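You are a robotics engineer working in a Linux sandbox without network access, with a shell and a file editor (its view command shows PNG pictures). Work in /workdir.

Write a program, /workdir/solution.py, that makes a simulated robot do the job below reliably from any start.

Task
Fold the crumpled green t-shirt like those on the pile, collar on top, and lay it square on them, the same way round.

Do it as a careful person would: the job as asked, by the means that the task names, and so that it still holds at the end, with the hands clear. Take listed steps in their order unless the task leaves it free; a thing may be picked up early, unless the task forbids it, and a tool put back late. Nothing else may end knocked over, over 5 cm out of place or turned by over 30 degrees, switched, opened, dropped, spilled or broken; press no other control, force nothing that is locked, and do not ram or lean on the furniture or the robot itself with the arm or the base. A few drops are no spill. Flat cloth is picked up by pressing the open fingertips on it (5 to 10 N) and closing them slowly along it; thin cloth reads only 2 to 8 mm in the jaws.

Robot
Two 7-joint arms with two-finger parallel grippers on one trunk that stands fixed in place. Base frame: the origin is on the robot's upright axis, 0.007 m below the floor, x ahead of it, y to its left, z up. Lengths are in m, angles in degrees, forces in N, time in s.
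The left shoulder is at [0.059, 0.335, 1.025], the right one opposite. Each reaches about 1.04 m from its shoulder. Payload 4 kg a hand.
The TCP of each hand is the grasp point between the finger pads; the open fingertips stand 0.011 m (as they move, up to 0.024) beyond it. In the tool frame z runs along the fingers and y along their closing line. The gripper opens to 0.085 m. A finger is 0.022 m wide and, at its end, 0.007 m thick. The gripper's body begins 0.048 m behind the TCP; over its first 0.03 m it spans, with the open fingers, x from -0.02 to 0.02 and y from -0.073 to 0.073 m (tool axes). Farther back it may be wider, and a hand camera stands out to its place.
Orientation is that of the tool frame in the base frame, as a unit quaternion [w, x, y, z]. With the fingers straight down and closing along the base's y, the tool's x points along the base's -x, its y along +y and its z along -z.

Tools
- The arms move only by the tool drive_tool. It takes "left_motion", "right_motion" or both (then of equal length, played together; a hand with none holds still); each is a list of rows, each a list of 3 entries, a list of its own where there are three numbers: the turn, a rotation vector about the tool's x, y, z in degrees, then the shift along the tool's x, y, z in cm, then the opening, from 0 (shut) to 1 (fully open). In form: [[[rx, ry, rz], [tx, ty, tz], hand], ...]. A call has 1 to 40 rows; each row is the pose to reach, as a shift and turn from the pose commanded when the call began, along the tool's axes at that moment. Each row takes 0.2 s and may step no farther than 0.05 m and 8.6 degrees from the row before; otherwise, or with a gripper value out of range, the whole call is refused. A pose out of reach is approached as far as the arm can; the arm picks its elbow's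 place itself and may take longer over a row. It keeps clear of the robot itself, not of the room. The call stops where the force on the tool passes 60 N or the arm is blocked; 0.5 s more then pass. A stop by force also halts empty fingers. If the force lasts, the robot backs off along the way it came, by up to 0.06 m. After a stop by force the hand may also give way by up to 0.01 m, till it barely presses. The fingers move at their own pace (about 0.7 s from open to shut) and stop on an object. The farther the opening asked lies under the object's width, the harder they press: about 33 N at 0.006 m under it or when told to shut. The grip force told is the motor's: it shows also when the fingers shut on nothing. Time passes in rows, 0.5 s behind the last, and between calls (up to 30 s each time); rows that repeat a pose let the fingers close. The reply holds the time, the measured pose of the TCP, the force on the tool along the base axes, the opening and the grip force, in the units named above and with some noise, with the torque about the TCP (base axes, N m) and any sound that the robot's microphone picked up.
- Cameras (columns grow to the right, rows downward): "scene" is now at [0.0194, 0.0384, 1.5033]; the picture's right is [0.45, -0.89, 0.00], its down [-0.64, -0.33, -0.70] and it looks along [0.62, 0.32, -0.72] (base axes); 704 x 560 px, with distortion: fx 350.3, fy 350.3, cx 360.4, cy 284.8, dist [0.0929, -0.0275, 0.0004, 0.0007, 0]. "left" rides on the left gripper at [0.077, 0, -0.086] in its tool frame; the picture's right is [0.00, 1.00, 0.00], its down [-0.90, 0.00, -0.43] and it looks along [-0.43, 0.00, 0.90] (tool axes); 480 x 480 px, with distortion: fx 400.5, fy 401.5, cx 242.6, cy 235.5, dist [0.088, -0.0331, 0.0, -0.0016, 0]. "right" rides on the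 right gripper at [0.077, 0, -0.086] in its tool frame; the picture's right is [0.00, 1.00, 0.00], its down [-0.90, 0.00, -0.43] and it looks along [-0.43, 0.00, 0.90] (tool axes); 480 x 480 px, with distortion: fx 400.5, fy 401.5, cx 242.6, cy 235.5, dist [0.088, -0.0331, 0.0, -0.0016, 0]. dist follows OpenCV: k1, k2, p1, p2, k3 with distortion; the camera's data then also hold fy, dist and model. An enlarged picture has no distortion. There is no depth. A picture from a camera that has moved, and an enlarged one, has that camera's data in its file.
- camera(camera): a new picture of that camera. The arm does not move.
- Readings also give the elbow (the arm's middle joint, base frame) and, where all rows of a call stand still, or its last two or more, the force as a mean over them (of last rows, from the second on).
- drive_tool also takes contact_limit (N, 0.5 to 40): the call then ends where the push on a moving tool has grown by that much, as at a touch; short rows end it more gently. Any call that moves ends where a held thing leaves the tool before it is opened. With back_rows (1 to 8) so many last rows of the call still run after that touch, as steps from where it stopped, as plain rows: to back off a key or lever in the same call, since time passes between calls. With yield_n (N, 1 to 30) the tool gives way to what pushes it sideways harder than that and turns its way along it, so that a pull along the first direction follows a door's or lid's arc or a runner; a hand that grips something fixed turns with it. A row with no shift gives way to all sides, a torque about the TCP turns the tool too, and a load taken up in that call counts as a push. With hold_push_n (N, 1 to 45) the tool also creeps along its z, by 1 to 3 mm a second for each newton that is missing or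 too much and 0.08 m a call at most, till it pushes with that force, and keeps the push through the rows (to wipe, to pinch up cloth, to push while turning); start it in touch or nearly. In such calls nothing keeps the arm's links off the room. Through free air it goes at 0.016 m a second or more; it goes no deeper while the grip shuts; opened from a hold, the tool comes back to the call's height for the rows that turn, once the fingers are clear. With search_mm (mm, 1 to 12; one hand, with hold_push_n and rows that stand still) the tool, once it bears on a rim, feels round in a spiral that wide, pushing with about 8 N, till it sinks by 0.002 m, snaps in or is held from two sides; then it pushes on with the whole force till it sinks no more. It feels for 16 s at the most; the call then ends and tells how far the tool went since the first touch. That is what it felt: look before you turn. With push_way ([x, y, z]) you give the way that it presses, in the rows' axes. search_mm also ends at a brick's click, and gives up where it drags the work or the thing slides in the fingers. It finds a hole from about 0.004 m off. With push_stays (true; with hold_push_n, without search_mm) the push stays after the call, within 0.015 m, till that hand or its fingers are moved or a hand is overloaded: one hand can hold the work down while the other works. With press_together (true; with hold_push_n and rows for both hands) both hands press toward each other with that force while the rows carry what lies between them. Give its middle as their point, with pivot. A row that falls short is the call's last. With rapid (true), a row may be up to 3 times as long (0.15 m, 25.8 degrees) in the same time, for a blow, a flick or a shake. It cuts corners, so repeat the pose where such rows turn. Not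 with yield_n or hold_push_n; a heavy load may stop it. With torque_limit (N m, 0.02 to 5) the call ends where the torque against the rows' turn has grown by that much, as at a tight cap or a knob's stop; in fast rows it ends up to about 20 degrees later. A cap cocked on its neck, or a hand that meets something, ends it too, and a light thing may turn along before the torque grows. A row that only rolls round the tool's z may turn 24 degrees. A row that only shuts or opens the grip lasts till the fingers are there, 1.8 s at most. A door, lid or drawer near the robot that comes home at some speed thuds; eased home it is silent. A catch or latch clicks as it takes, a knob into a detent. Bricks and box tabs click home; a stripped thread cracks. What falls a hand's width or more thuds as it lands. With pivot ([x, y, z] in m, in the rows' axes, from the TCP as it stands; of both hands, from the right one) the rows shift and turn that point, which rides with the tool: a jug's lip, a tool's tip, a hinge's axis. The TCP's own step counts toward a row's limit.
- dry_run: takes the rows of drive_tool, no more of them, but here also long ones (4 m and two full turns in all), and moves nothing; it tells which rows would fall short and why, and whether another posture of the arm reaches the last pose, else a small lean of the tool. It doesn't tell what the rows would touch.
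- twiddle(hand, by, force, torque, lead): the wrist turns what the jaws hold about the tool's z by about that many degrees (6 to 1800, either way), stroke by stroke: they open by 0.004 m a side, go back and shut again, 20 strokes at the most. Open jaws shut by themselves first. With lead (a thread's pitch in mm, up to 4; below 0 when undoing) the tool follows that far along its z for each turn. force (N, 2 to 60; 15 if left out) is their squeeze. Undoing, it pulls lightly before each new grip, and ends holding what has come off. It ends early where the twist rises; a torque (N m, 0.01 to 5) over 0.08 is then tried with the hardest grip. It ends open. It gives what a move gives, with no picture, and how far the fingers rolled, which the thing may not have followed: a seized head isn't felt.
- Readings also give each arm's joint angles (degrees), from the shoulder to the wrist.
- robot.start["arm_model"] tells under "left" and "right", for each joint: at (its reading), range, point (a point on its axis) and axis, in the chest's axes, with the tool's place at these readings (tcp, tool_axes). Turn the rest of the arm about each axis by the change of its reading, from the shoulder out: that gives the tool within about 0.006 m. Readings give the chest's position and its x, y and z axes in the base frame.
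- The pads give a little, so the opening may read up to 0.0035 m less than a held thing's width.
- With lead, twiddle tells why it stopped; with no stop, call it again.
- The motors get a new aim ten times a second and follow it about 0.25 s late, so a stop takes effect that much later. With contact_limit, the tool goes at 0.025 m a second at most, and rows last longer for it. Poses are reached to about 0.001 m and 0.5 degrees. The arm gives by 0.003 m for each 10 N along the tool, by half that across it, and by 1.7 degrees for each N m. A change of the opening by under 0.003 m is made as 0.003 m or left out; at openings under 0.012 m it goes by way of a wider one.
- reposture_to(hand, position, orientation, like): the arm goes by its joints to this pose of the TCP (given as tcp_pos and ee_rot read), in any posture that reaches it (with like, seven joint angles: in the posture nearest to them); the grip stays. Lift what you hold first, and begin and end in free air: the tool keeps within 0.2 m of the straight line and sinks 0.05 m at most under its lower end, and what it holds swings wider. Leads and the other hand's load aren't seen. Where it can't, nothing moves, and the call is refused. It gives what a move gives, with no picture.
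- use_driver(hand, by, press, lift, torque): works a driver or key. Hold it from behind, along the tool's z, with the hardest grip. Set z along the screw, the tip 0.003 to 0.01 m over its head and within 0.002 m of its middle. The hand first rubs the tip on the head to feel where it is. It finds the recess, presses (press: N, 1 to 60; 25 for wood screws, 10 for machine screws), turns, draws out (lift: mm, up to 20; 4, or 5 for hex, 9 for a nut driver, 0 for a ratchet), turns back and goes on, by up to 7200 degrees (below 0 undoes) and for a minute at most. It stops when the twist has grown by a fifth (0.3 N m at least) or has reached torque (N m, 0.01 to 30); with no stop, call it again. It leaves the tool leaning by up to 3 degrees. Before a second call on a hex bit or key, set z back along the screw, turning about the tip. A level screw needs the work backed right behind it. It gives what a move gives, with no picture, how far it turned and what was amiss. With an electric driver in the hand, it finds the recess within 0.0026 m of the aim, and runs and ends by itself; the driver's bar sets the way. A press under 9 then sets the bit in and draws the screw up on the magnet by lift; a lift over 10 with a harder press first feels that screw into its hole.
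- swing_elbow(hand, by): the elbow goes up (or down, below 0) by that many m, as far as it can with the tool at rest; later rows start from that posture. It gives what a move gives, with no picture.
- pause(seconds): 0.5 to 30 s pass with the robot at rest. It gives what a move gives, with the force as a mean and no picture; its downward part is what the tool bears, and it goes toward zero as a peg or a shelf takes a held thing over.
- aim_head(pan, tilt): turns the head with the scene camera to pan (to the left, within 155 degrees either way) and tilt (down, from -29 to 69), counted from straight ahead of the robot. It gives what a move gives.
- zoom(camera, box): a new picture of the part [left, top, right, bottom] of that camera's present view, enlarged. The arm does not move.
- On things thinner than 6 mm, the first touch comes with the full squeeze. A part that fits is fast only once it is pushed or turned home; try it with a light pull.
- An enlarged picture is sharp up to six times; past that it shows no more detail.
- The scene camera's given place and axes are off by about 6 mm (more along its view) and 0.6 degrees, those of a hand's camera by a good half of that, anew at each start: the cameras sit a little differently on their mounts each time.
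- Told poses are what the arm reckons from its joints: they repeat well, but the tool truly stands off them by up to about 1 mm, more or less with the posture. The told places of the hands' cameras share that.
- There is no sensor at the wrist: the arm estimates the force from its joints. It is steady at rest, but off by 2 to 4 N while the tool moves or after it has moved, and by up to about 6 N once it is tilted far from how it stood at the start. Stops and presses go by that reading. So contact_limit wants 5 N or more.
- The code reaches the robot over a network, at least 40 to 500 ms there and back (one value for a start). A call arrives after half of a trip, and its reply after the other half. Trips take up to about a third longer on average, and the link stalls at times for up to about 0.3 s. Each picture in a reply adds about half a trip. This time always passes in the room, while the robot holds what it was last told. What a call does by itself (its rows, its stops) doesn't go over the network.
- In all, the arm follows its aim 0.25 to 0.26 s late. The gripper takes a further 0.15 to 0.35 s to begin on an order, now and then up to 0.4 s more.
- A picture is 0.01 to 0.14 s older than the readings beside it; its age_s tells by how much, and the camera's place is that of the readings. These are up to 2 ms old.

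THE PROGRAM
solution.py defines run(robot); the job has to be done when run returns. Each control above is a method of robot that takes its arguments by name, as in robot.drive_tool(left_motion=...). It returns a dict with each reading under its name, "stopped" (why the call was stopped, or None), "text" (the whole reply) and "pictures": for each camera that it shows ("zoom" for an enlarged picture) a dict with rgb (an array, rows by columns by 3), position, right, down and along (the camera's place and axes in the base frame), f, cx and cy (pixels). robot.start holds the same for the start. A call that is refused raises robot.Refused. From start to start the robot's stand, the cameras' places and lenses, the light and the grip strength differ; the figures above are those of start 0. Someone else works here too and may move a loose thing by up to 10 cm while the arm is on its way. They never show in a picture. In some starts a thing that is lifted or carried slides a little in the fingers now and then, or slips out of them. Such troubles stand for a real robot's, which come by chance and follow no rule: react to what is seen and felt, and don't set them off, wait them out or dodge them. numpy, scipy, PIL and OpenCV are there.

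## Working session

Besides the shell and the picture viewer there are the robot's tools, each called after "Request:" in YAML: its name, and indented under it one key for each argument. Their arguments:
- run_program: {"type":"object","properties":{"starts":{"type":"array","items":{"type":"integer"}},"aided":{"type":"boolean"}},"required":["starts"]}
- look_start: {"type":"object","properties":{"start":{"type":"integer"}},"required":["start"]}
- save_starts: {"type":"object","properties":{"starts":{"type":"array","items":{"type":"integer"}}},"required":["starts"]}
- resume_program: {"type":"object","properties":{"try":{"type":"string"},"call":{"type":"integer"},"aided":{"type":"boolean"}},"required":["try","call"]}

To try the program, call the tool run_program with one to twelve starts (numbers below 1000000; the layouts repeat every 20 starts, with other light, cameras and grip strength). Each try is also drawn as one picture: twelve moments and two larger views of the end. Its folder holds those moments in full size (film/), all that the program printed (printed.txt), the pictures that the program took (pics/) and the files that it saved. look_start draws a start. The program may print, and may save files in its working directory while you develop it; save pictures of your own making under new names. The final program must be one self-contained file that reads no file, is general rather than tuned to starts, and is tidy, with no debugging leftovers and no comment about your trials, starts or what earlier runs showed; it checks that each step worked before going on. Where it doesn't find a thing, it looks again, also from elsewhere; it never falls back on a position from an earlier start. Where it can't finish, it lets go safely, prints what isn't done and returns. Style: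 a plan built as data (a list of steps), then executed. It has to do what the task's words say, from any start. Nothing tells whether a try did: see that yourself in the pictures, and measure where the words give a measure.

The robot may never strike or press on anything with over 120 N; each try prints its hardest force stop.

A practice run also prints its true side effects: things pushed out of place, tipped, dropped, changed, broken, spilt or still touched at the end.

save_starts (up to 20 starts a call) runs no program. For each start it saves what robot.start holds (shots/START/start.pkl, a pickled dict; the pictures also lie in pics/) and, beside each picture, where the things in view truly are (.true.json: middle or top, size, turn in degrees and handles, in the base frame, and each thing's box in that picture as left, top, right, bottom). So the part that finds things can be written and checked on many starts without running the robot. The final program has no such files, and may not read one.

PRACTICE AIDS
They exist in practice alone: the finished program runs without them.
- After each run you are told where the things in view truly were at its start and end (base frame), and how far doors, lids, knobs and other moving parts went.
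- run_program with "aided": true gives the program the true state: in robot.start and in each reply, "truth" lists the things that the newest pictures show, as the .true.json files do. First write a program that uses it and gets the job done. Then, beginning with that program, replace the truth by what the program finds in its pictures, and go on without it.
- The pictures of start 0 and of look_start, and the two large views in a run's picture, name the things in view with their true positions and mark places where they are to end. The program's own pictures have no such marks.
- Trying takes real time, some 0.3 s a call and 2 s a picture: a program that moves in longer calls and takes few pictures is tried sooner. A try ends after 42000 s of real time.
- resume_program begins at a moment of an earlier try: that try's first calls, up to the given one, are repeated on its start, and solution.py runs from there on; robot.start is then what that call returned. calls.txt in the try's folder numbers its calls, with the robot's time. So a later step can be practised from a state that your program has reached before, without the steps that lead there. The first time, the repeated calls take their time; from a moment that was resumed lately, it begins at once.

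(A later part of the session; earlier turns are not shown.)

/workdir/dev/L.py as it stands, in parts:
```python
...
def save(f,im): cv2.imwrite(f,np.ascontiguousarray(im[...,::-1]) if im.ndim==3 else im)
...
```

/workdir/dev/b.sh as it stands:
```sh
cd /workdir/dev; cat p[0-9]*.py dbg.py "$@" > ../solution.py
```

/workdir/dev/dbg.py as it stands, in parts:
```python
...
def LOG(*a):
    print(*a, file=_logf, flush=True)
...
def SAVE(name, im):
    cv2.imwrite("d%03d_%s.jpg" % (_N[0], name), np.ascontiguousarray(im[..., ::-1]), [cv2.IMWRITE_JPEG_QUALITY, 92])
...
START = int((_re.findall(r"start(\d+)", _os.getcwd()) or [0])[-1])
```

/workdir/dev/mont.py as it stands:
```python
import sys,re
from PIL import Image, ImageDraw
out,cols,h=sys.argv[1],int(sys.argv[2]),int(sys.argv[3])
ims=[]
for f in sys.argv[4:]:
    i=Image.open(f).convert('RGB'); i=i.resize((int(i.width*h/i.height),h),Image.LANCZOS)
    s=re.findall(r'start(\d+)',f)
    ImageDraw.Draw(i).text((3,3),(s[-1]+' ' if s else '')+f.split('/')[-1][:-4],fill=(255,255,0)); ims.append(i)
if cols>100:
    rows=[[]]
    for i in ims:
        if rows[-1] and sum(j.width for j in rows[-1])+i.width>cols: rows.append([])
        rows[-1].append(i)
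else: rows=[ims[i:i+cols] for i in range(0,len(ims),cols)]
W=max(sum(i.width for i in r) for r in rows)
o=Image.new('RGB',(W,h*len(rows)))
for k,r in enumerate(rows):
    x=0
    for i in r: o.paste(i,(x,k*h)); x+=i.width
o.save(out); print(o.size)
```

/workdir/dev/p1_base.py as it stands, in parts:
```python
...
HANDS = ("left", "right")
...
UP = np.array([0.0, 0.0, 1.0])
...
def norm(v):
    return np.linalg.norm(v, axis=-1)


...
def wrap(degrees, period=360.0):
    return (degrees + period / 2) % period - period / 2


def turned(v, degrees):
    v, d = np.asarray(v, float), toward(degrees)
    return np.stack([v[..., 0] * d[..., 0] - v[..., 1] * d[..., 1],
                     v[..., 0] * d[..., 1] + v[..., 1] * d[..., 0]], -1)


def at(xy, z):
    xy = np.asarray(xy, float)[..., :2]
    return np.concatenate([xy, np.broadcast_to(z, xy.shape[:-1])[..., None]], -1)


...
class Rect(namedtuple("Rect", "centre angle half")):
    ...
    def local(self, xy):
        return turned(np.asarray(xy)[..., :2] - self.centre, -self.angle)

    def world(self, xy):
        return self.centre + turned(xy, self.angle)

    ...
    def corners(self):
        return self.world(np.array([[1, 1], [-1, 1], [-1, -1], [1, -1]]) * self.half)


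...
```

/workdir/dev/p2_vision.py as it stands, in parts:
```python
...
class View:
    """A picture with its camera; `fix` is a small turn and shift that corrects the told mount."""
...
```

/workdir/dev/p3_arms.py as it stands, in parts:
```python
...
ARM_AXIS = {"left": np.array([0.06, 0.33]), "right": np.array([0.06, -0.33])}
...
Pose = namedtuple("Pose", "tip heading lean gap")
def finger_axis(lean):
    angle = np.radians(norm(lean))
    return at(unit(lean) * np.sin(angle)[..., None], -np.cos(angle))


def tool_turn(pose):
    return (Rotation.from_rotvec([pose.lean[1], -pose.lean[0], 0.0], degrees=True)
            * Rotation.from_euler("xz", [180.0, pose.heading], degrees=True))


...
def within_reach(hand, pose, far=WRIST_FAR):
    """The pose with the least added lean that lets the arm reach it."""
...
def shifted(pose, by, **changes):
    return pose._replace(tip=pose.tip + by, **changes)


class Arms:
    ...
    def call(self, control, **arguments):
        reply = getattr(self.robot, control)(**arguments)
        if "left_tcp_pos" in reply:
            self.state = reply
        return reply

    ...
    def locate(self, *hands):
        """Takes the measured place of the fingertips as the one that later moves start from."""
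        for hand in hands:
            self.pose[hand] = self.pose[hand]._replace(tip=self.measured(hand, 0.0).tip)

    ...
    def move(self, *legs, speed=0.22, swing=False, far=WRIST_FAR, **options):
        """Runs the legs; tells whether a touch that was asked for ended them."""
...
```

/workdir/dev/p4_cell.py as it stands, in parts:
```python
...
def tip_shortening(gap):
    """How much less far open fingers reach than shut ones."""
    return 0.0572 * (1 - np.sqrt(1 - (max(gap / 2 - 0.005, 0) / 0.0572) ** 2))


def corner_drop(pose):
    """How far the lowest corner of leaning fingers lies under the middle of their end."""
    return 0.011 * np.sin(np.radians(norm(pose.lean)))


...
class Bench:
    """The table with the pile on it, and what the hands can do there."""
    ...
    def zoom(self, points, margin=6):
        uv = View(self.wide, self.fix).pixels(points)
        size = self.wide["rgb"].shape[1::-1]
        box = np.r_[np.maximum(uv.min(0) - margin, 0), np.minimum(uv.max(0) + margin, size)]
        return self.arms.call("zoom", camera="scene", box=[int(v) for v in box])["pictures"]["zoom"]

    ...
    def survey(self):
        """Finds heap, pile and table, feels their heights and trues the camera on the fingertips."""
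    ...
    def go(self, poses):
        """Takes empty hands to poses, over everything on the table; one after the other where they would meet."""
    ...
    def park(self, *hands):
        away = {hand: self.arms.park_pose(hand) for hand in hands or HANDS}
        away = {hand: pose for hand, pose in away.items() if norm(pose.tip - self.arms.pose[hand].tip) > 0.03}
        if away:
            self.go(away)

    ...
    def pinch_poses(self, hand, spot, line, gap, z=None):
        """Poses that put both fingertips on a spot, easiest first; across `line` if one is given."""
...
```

```bash
cd /workdir; python - <<'E'
from PIL import Image
import glob
o=Image.new('RGB',(1800,900))
for r,n in enumerate((5,12)):
    fs=sorted(glob.glob(f'runs/008_start{n}/film/*.png'))
    for k,f in enumerate((fs[1],fs[-3],fs[-1])):
        i=Image.open(f); print(f,i.size)
        o.paste(i.crop((400,200,600,350)).resize((600,450),Image.LANCZOS),(600*k,450*r))
o.save('/tmp/m.png')
E
tail -60 runs/008_start5/log.txt | cut -c1-170
```

```text
runs/008_start5/film/01_16s.png (640, 400)
runs/008_start5/film/09_190s.png (640, 400)
runs/008_start5/film/11_265s.png (640, 400)
runs/008_start12/film/01_15s.png (640, 400)
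runs/008_start12/film/09_186s.png (640, 400)
runs/008_start12/film/11_233s.png (640, 400)
      l [ 0.583 -0.127  0.741] hd -90 ln 0 w 0.0031 F [1.5, -1.0, 4.4] g 5.4 j [34, 72, -25, 38, 25, 74, 40]
      r [ 0.584 -0.264  0.742] hd -78 ln 33 w 0.0053 F [3.1, -0.5, 10.1] g 38.3 j [-20, 55, -13, 88, -29, 48, -44]
#73 t=225 drive_tool rows 7 real 30 sim 2.4  
      l [ 0.557 -0.126  0.78 ] hd -90 ln 0 w 0.0300 F [-0.7, -0.6, -0.2] g 0.0 j [34, 66, -26, 45, 24, 73, 37]
      r [ 0.556 -0.265  0.779] hd -78 ln 32 w 0.0305 F [0.0, -3.1, -0.9] g 0.0 j [-21, 49, -13, 93, -29, 49, -46]
      err mm {'l': array([-2.,  1., -6.]), 'r': array([-3., -1., -7.])}
#74 t=229 drive_tool rows 14 real 3 sim 3.9 {'rapid': True} 
      l [0.245 0.682 1.026] hd 62 ln 0 w 0.0501 F [-0.2, -1.6, 0.8] g 0.0 j [-54, 12, 11, 92, -2, 76, 3]
      r [ 0.245 -0.684  1.023] hd -62 ln 0 w 0.0504 F [0.6, -1.5, -0.6] g 0.1 j [-61, 13, 3, 91, -1, 76, 1]
      err mm {'l': array([-3., -1., -4.]), 'r': array([-3., -1., -7.])}
#75 t=229 zoom rows 0 real 1 sim 0.0  
      truth [[0.715, -0.133, 0.739], [0.696, -0.288, 0.744], [0.697, -0.176, 0.742], [0.727, -0.176, 0.734]] [0.77, -0.23, 0.735] 0.31 0.781 
package size [0.251 0.226] fill 0.80 off [-0.04   0.447] 9.19528449771093
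#76 t=232 drive_tool rows 10 real 4 sim 3.4 {'rapid': True} 
      r [ 0.671 -0.296  0.756] hd 9 ln 0 w 0.0504 F [2.6, -0.8, 1.3] g 0.1 j [-5, 57, -16, 67, 16, 58, -4]
      err mm {'l': array([-3., -0., -3.]), 'r': array([-2., -0., -7.])}
#77 t=234 drive_tool rows 3 real 12 sim 1.5  
      r [ 0.672 -0.296  0.738] hd 9 ln 0 w 0.0504 F [-0.4, -1.6, 4.1] g 0.2 j [-4, 59, -16, 67, 16, 57, -4]
      err mm {'l': array([-3., -0., -3.]), 'r': array([-0., -1.,  1.])}
#78 t=238 drive_tool rows 3 real 38 sim 3.9 {'hold_push_n': 6.5} 
      r [ 0.673 -0.295  0.74 ] hd 9 ln 0 w 0.0045 F [1.0, -1.6, 6.2] g 37.4 j [-4, 59, -16, 67, 16, 56, -4]
      err mm {'l': array([-3., -0., -3.]), 'r': array([0., 0., 2.])}
#79 t=242 drive_tool rows 16 real 35 sim 4.0  
      r [ 0.696 -0.552  0.797] hd 0 ln 0 w 0.0045 F [0.7, -1.0, 0.5] g 38.0 j [-24, 64, -14, 43, 13, 75, 14]
      err mm {'l': array([-3., -0., -3.]), 'r': array([-2., -1., -4.])}
#80 t=242 zoom rows 0 real 6 sim 0.0  
      truth [[0.742, -0.374, 0.738], [0.712, -0.553, 0.801], [0.729, -0.421, 0.741], [0.756, -0.42, 0.734]] [0.789, -0.502, 0.735] 0.31 0.812 
#81 t=244 drive_tool rows 5 real 27 sim 2.5  
      r [ 0.696 -0.643  0.797] hd -0 ln 0 w 0.0045 F [1.0, 0.4, 0.6] g 37.8 j [-29, 71, -13, 26, 13, 83, 23]
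      err mm {'l': array([-3., -0., -3.]), 'r': array([-2., -1., -4.])}
#82 t=244 zoom rows 0 real 6 sim 0.0  
      truth [[0.761, -0.454, 0.735], [0.711, -0.644, 0.801], [0.745, -0.504, 0.741], [0.768, -0.505, 0.734]] [0.762, -0.569, 0.745] 0.28 0.811 
#83 t=247 drive_tool rows 6 real 33 sim 2.6  
      r [ 0.697 -0.734  0.782] hd 0 ln 7 w 0.0045 F [-0.5, 2.0, 4.5] g 37.8 j [-35, 73, -13, 25, 13, 76, 30]
      err mm {'l': array([-3., -0., -3.]), 'r': array([-1., -1., -0.])}
#84 t=249 drive_tool rows 7 real 28 sim 2.3  
      r [ 0.696 -0.76   0.822] hd -0 ln 11 w 0.0305 F [-0.8, -1.7, -0.8] g 0.1 j [-37, 70, -13, 26, 13, 75, 31]
      err mm {'l': array([-3., -0., -3.]), 'r': array([-2., -2., -4.])}
#85 t=252 drive_tool rows 8 real 4 sim 2.9 {'rapid': True} 
      r [ 0.246 -0.683  1.027] hd -62 ln 0 w 0.0504 F [1.1, -0.5, 0.1] g 0.0 j [-64, 13, -3, 91, 1, 76, -1]
      err mm {'l': array([-2., -0., -3.]), 'r': array([-2., -0., -3.])}
#86 t=252 zoom rows 0 real 1 sim 0.0  
      truth [[0.76, -0.529, 0.734], [0.713, -0.748, 0.783], [0.751, -0.59, 0.758], [0.773, -0.577, 0.738]] [0.766, -0.635, 0.777] 0.29 0.814 
#87 t=255 drive_tool rows 8 real 7 sim 3.4 {'rapid': True} 
      r [ 0.697 -0.655  0.797] hd -27 ln 2 w 0.0703 F [-0.6, -2.2, -1.0] g 0.0 j [-29, 70, -9, 28, 9, 81, -2]
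      err mm {'l': array([-2., -1., -3.]), 'r': array([-1., -1., -4.])}
#88 t=258 drive_tool rows 9 real 30 sim 2.3 {'contact_limit': 5} stopped in row 7 (right hand): the force on the tool changed by as muc
      r [ 0.697 -0.656  0.776] hd -27 ln 2 w 0.0703 F [0.6, -0.8, 3.6] g 0.1 j [-29, 71, -9, 30, 9, 78, -3]
      err mm {'l': array([-3., -0., -3.]), 'r': array([0., 0., 0.])}
#89 t=260 drive_tool rows 6 real 30 sim 2.1  
      r [ 0.696 -0.635  0.777] hd -17 ln 1 w 0.0703 F [0.5, -3.7, -0.7] g 0.7 j [-28, 69, -10, 34, 10, 76, 5]
      err mm {'l': array([-2., -1., -3.]), 'r': array([-1.,  1., -0.])}
#90 t=261 drive_tool rows 3 real 17 sim 1.6  
      r [ 0.696 -0.635  0.816] hd -17 ln 1 w 0.0703 F [-0.2, -1.8, -0.1] g 0.0 j [-28, 67, -10, 31, 10, 81, 6]
      err mm {'l': array([-2., -1., -3.]), 'r': array([-0.,  0., -1.])}
#91 t=264 drive_tool rows 8 real 2 sim 2.9 {'rapid': True} 
      r [ 0.247 -0.683  1.03 ] hd -62 ln 0 w 0.0504 F [-1.6, -1.7, 0.8] g 0.0 j [-64, 13, -2, 90, 0, 77, 0]
      err mm {'l': array([-2., -1., -3.]), 'r': array([-1., -0., -0.])}
#92 t=264 zoom rows 0 real 1 sim 0.0  
      truth [[0.76, -0.529, 0.734], [0.712, -0.749, 0.782], [0.752, -0.586, 0.755], [0.772, -0.577, 0.736]] [0.767, -0.634, 0.777] 0.3 0.814 
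```

View /tmp/m.png

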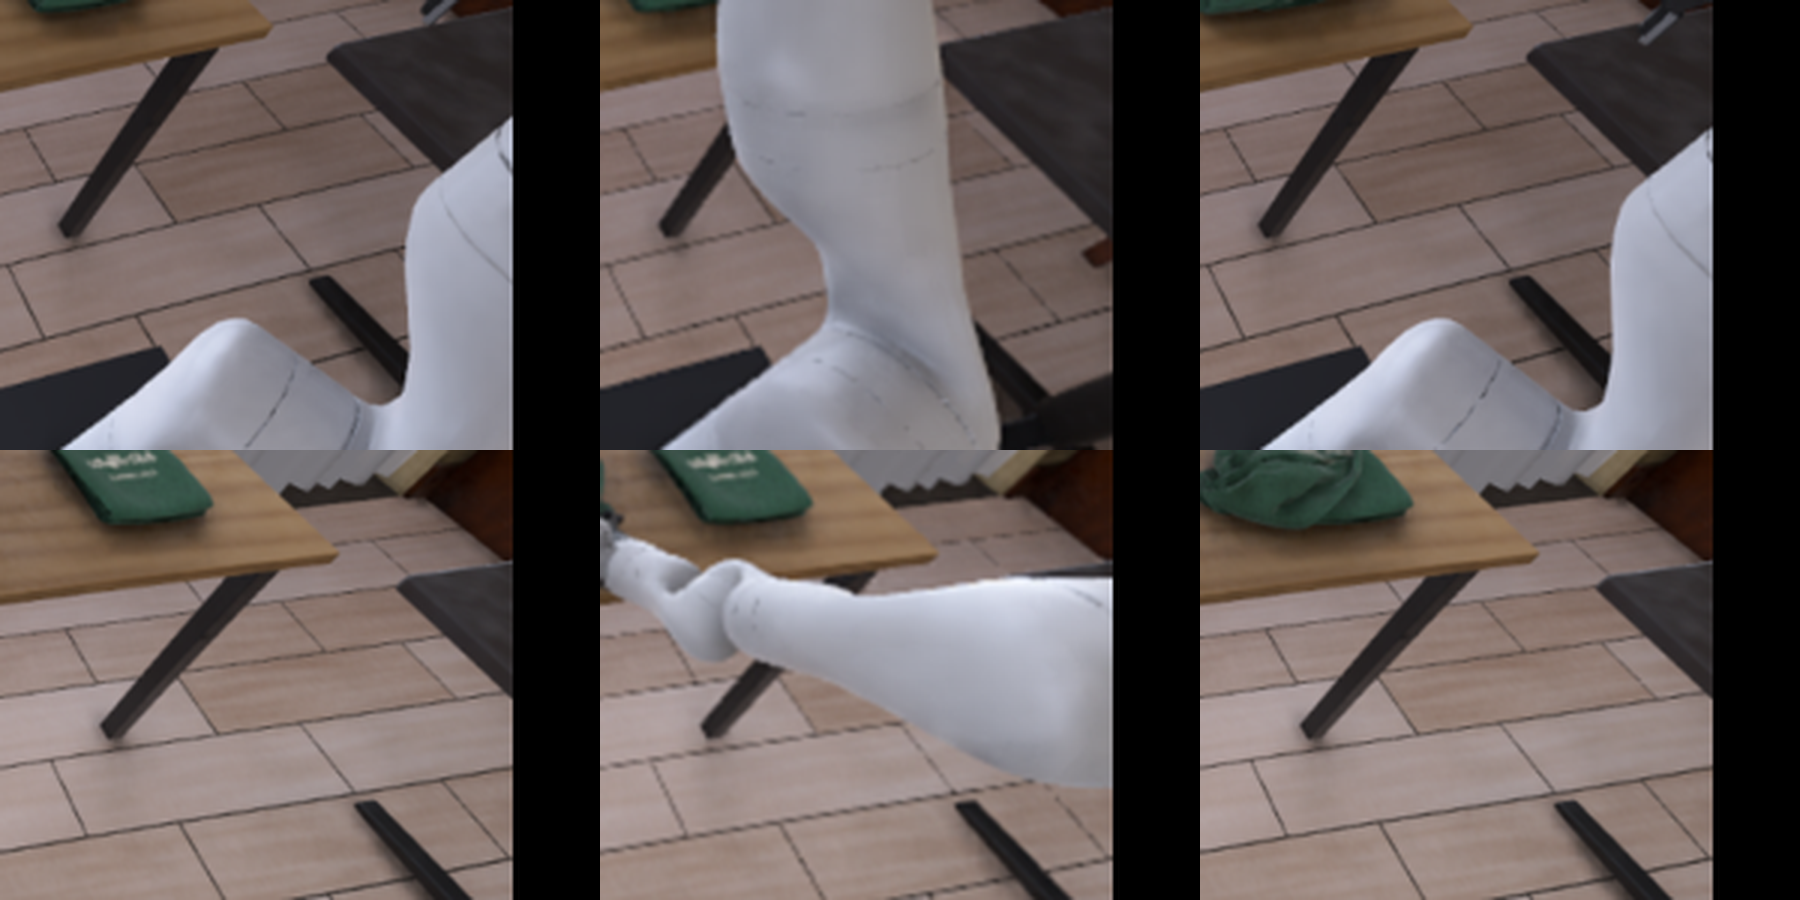

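```bash
cd /workdir; python - <<'E'
from PIL import Image
import glob
o=Image.new('RGB',(1500,750))
for r,n in enumerate((5,12)):
    fs=sorted(glob.glob(f'runs/008_start{n}/film/*.png'))
    for k,f in enumerate((fs[1],fs[-3],fs[-1])):
        i=Image.open(f)
        o.paste(i.crop((360,130,520,250)).resize((500,375),Image.LANCZOS),(500*k,375*r))
o.save('/tmp/m.png')
E
```

```text
(no output)
```

View /tmp/m.png

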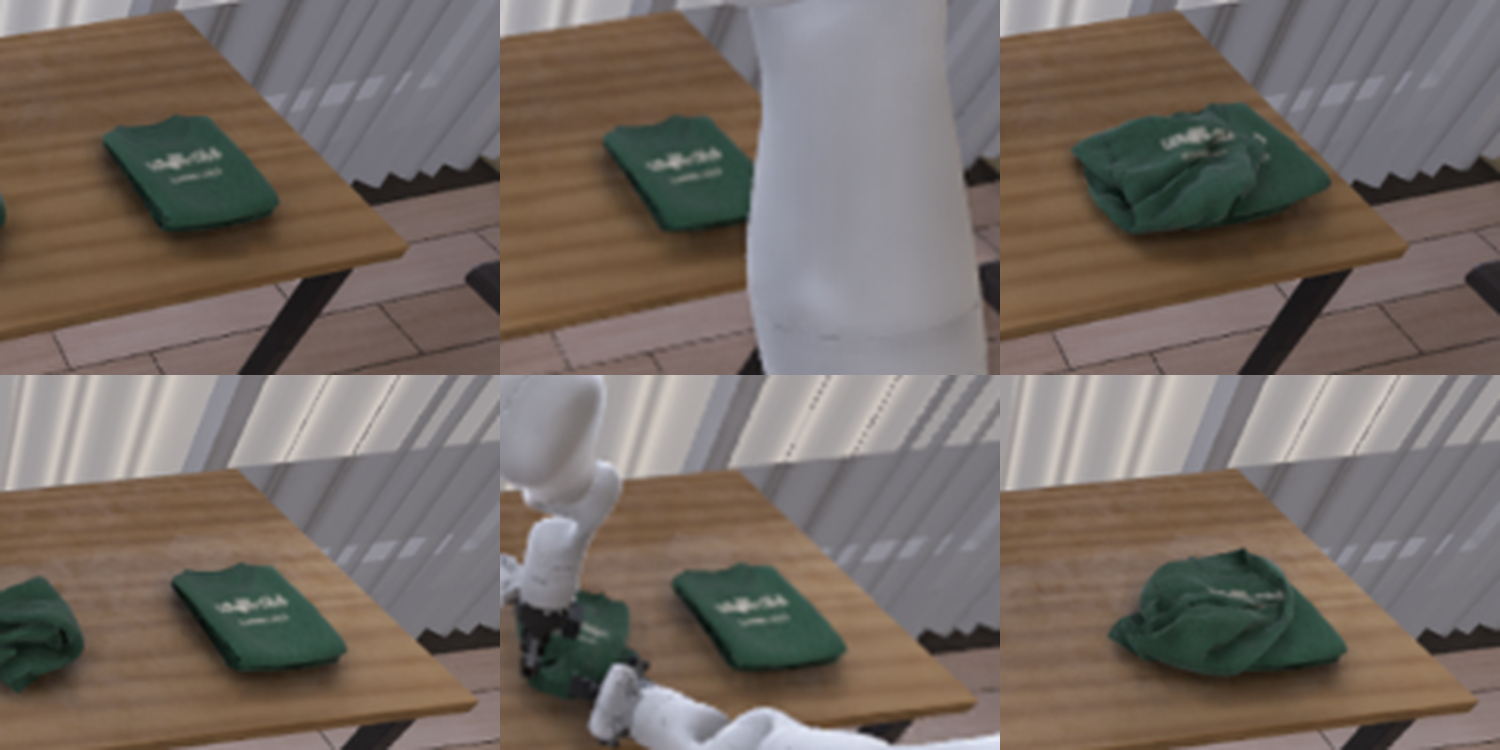

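```bash
cd /workdir/dev
cat > e6.py <<'E'

def piles(b, name):
    r = b.arms.call("camera", camera="scene")
    t = sorted([x for x in r["truth"] if x["name"].startswith("folded")], key=lambda x: -x["centre"][2])
    s = name + " " + " | ".join("%s yaw %.0f tilt %s" % (np.round(1000 * np.r_[b.pile.local(np.array(x["centre"])), x["centre"][2] - b.z]), wrap(x["yaw"] + 90 - b.pile.angle), x["tilt"]) for x in t)
    LOG("PILE", s); print(s)
    SAVE(name, View(b.zoom(at(b.pile._replace(half=b.pile.half + .1).corners(), b.pile_top))).rgb)

def job(robot):
    k = [1, 2, 5, 14, 19, 15, 0, 3, 7, 16].index(START)
    b = Bench(robot); b.survey(); arms = b.arms
    piles(b, "start")
    h = min(HANDS, key=lambda h: norm(b.pile.centre - ARM_AXIS[h]))
    force = [2, 5, 12][k % 3]
    spot = b.pile.world([-0.0, 0.06] if k < 6 else [-0.06, 0.05])
    pose = b.pinch_poses(h, spot, None, 0.05, b.pile_top)[0][1]
    pose = shifted(pose, (corner_drop(pose) + 0.004) * UP + tip_shortening(pose.gap) * finger_axis(pose.lean))
    b.go({h: shifted(pose, 0.02 * UP)}); arms.locate(h); arms.move({h: pose}, speed=0.03)
    down = tool_turn(pose).inv().apply(-UP).tolist()
    arms.move({h: pose, "rows": 5}, {h: shifted(pose, at(turned([0, 0.04], b.pile.angle), 0))}, speed=0.03, hold_push_n=force, push_way=down)
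    print("force", force, arms.force(h))
    arms.locate(h); b.park(); piles(b, "dragged")
    if k < 6:
        spot = b.pile.world([0, -0.125])
        pose = within_reach(h, Pose(at(spot, b.z + 0.002), b.pile.angle - 90, np.zeros(2), 0.085))
        b.go({h: shifted(pose, 0.02 * UP)}); arms.locate(h); arms.move({h: pose}, speed=0.03)
        arms.move({h: shifted(pose, at(turned([0, 0.1], b.pile.angle), 0))}, speed=[0.05, 0.1, 0.2][k % 3])
        arms.move({h: shifted(arms.pose[h], at(turned([0, -0.02], b.pile.angle), 0))})
        b.park(); piles(b, "pushed")

def run(robot):
    try:
        job(robot)
    except Exception as e:
        LOG(_tb.format_exc()); print(repr(e)[:100])
E
sh b.sh e6.py
```

```text
(no output)
```

Request:
run_program:
  starts: [1,2,5,14,0,3,7]
  aided: true

```text
start 1: the program ran to its end; ended at 66 s after 32 calls; force stops 0; side effects: ts pile was pushed out of place; picture: runs/009_start1/film.png
truly, at the start (base frame, m): green t-shirt middle [0.694, -0.329, 0.768], its own corners (two of the hem, then the upper outer ends) [[0.66, -0.316, 0.74], [0.672, -0.258, 0.74], [0.651, -0.295, 0.762], [0.729, -0.33, 0.74]], the middle of its top edge [0.73, -0.267, 0.741], 21% lying open
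truly, at the end (base frame, m): green t-shirt middle [0.694, -0.329, 0.768], its own corners (two of the hem, then the upper outer ends) [[0.66, -0.316, 0.74], [0.672, -0.258, 0.74], [0.651, -0.295, 0.762], [0.729, -0.33, 0.74]], the middle of its top edge [0.73, -0.267, 0.741], 21% lying open
start 
force 2 [-3.3 -1.8  0.5]
dragged 
pushed

start 2: the program ran to its end; ended at 72 s after 32 calls; force stops 0; side effects: ts pile was pushed out of place; picture: runs/009_start2/film.png
truly, at the start (base frame, m): green t-shirt middle [0.687, -0.322, 0.76], its own corners (two of the hem, then the upper outer ends) [[0.652, -0.309, 0.732], [0.664, -0.251, 0.732], [0.644, -0.288, 0.753], [0.721, -0.322, 0.732]], the middle of its top edge [0.723, -0.259, 0.733], 21% lying open
truly, at the end (base frame, m): green t-shirt middle [0.687, -0.322, 0.76], its own corners (two of the hem, then the upper outer ends) [[0.652, -0.309, 0.732], [0.664, -0.251, 0.732], [0.644, -0.288, 0.753], [0.721, -0.322, 0.732]], the middle of its top edge [0.723, -0.259, 0.733], 21% lying open
start 
force 5 [-0.8 -2.7  4. ]
dragged 
pushed

start 5: the program ran to its end; ended at 58 s after 23 calls; force stops 0; side effects: none; picture: runs/009_start5/film.png
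truly, at the start (base frame, m): green t-shirt middle [0.711, -0.272, 0.763], its own corners (two of the hem, then the upper outer ends) [[0.676, -0.261, 0.734], [0.685, -0.203, 0.735], [0.667, -0.24, 0.756], [0.746, -0.272, 0.735]], the middle of its top edge [0.744, -0.208, 0.736], 21% lying open
truly, at the end (base frame, m): green t-shirt middle [0.711, -0.272, 0.763], its own corners (two of the hem, then the upper outer ends) [[0.676, -0.261, 0.734], [0.685, -0.203, 0.735], [0.667, -0.24, 0.756], [0.746, -0.272, 0.735]], the middle of its top edge [0.744, -0.208, 0.736], 21% lying open; folded green t-shirt middle [0.693, -0.613, 0.764], turned -88.0 degrees; folded green t-shirt middle [0.704, -0.621, 0.743], turned -91.0 degrees
start 
force 12 [-0.8 -6.9 12.3]
Setback('a move was stopped: stopped in row 2 (right hand): the held thing left the tool; the comman

start 14: the program ran to its end; ended at 63 s after 32 calls; force stops 0; side effects: ts pile was pushed out of place; picture: runs/009_start14/film.png
truly, at the start (base frame, m): green t-shirt middle [0.707, -0.069, 0.779], its own corners (two of the hem, then the upper outer ends) [[0.672, -0.058, 0.751], [0.681, 0.001, 0.751], [0.663, -0.037, 0.772], [0.742, -0.068, 0.751]], the middle of its top edge [0.74, -0.005, 0.752], 21% lying open; folded green t-shirt middle [0.692, -0.442, 0.781], turned -88.0 degrees; folded green t-shirt middle [0.702, -0.45, 0.759], turned -91.0 degrees
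truly, at the end (base frame, m): green t-shirt middle [0.707, -0.069, 0.779], its own corners (two of the hem, then the upper outer ends) [[0.672, -0.058, 0.751], [0.681, 0.001, 0.751], [0.663, -0.037, 0.772], [0.742, -0.068, 0.751]], the middle of its top edge [0.74, -0.005, 0.752], 21% lying open; pepper packet middle [0.085, -0.809, 0.805], turned -1.0 degrees; salt packet middle [0.08, -0.806, 0.801], turned 3.0 degrees; salt packet middle [0.086, -0.813, 0.793], turned 2.0 degrees; packet caddy middle [0.081, -0.81, 0.799], turned 0.0 degrees
start 
force 2 [ 0.6 -0.5  1.3]
dragged 
pushed

start 0: the program ran to its end; ended at 59 s after 25 calls; force stops 0; side effects: none; picture: runs/009_start0/film.png
truly, at the start (base frame, m): green t-shirt middle [0.694, 0.309, 0.777], its own corners (two of the hem, then the upper outer ends) [[0.662, 0.291, 0.749], [0.626, 0.337, 0.749], [0.641, 0.298, 0.77], [0.717, 0.335, 0.749]], the middle of its top edge [0.67, 0.377, 0.75], 21% lying open
truly, at the end (base frame, m): green t-shirt middle [0.694, 0.309, 0.777], its own corners (two of the hem, then the upper outer ends) [[0.662, 0.291, 0.749], [0.626, 0.337, 0.749], [0.641, 0.298, 0.77], [0.717, 0.335, 0.749]], the middle of its top edge [0.67, 0.377, 0.75], 21% lying open; juice bottle middle [0.031, 0.833, 0.795], turned -42.0 degrees
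start 
force 2 [ 2.1 -0.6  2.5]
dragged

start 3: the program ran to its end; ended at 60 s after 25 calls; force stops 0; side effects: none; picture: runs/009_start3/film.png
truly, at the start (base frame, m): green t-shirt middle [0.668, 0.363, 0.776], its own corners (two of the hem, then the upper outer ends) [[0.637, 0.343, 0.747], [0.598, 0.387, 0.748], [0.615, 0.349, 0.769], [0.689, 0.39, 0.747]], the middle of its top edge [0.64, 0.429, 0.748], 21% lying open
truly, at the end (base frame, m): green t-shirt middle [0.668, 0.363, 0.776], its own corners (two of the hem, then the upper outer ends) [[0.637, 0.343, 0.747], [0.598, 0.387, 0.748], [0.615, 0.349, 0.769], [0.689, 0.39, 0.747]], the middle of its top edge [0.64, 0.429, 0.748], 21% lying open; juice bottle middle [-0.023, 0.851, 0.794], turned -39.0 degrees
start 
force 5 [ 3.4 -2.6  4.9]
dragged

start 7: the program ran to its end; ended at 59 s after 23 calls; force stops 0; side effects: none; picture: runs/009_start7/film.png
truly, at the start (base frame, m): green t-shirt middle [0.804, 0.162, 0.762], its own corners (two of the hem, then the upper outer ends) [[0.77, 0.148, 0.734], [0.74, 0.199, 0.734], [0.75, 0.158, 0.755], [0.831, 0.184, 0.734]], the middle of its top edge [0.789, 0.232, 0.735], 21% lying open
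truly, at the end (base frame, m): green t-shirt middle [0.804, 0.162, 0.762], its own corners (two of the hem, then the upper outer ends) [[0.77, 0.148, 0.734], [0.74, 0.199, 0.734], [0.75, 0.158, 0.755], [0.831, 0.184, 0.734]], the middle of its top edge [0.789, 0.232, 0.735], 21% lying open; folded green t-shirt middle [1.008, -0.108, 0.763], turned -49.0 degrees; folded green t-shirt middle [1.021, -0.108, 0.742], turned -52.0 degrees; juice bottle middle [0.214, 0.767, 0.78], turned -50.0 degrees
start 
force 12 [ 3.2 -5.7 10.4]
Setback('a move was stopped: stopped in row 3 (right hand): the held thing left the tool; the comman
```

```bash
cd /workdir; python dev/mont.py /tmp/m.png 1900 260 runs/009_start{1,2,14,0,3}/d*.jpg; tail -22 runs/009_start2/log.txt | cut -c1-200; tail -16 runs/009_start5/log.txt | cut -c1-300
```

```text
(1625, 780)
#25 t=58 zoom rows 0 real 1 sim 0.0  
      truth [[0.652, -0.309, 0.732], [0.664, -0.251, 0.732], [0.644, -0.288, 0.753], [0.721, -0.322, 0.732]] [0.723, -0.259, 0.733] 0.21 0.808 
#26 t=62 drive_tool rows 8 real 2 sim 4.1 {'rapid': True} 
      r [ 0.65  -0.825  0.749] hd -92 ln 10 w 0.0852 F [0.0, 0.7, -1.4] g 0.0 j [-38, 74, 10, 27, -10, 69, -50]
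      err mm {'l': array([ 2., -1.,  3.]), 'r': array([-1.,  2., -3.])}
#27 t=64 drive_tool rows 3 real 1 sim 1.5  
      r [ 0.65  -0.828  0.733] hd -92 ln 9 w 0.0852 F [-0.9, 0.5, 0.2] g 0.0 j [-38, 77, 10, 24, -10, 70, -50]
      err mm {'l': array([ 2., -1.,  3.]), 'r': array([ 0., -1.,  1.])}
#28 t=66 drive_tool rows 5 real 3 sim 2.6  
      r [ 0.655 -0.727  0.733] hd -92 ln 9 w 0.0855 F [-1.0, -0.1, 3.2] g 0.6 j [-30, 65, 10, 52, -10, 54, -54]
      err mm {'l': array([ 2., -1.,  3.]), 'r': array([1., 0., 1.])}
#29 t=68 drive_tool rows 1 real 1 sim 1.9  
      r [ 0.654 -0.747  0.732] hd -92 ln 9 w 0.0852 F [-0.4, 0.0, -2.1] g 0.0 j [-31, 67, 10, 48, -10, 57, -53]
      err mm {'l': array([ 2., -1.,  3.]), 'r': array([ 1., -0., -0.])}
#30 t=71 drive_tool rows 7 real 1 sim 2.5 {'rapid': True} 
      r [ 0.249 -0.683  1.032] hd -62 ln 0 w 0.0504 F [-0.3, 0.9, -0.5] g 0.1 j [-57, 13, 6, 90, -1, 77, 1]
      err mm {'l': array([ 2., -1.,  3.]), 'r': array([1., 0., 2.])}
#31 t=71 camera rows 0 real 1 sim 0.0  
      truth [[0.652, -0.309, 0.732], [0.664, -0.251, 0.732], [0.644, -0.288, 0.753], [0.721, -0.322, 0.732]] [0.723, -0.259, 0.733] 0.21 0.808 
PILE pushed 
#32 t=71 zoom rows 0 real 1 sim 0.0  
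      truth [[0.652, -0.309, 0.732], [0.664, -0.251, 0.732], [0.644, -0.288, 0.753], [0.721, -0.322, 0.732]] [0.723, -0.259, 0.733] 0.21 0.808 
    ~~~^^^^^^^
  File "solution.py", line 986, in job
    arms.locate(h); b.park(); piles(b, "dragged")
                    ~~~~~~^^
  File "solution.py", line 780, in park
    self.go(away)
    ~~~~~~~^^^^^^
  File "solution.py", line 774, in go
    self.arms.move(up, *way, down, speed=FREE, swing=True)
    ~~~~~~~~~~~~~~^^^^^^^^^^^^^^^^^^^^^^^^^^^^^^^^^^^^^^^^
  File "solution.py", line 958, in _moved
    r = _move(self, *legs, **k)
  File "solution.py", line 599, in move
    raise Setback("a move was stopped: " + stopped)
<run_path>.Setback: a move was stopped: stopped in row 2 (right hand): the held thing left the tool; the commanded pose is now the measured one
```

View /tmp/m.png

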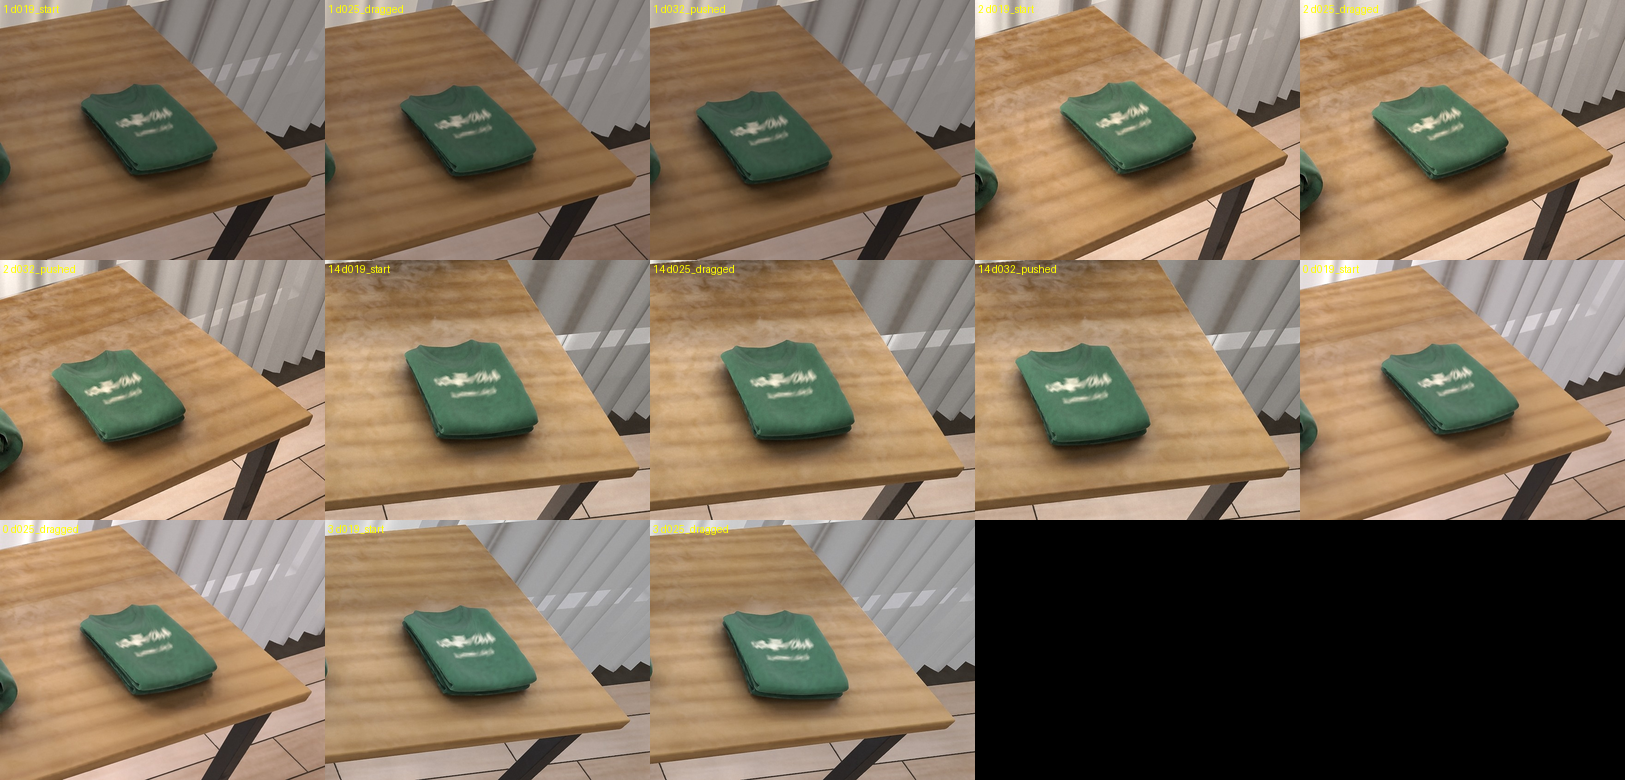

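```bash
cd /workdir; python dev/mont.py /tmp/m.png 8 230 runs/008_start{1,2,5,11,14,19,0,3,12}/d*_{heap,rope,open}.jpg
```

```text
(1968, 1610)
```

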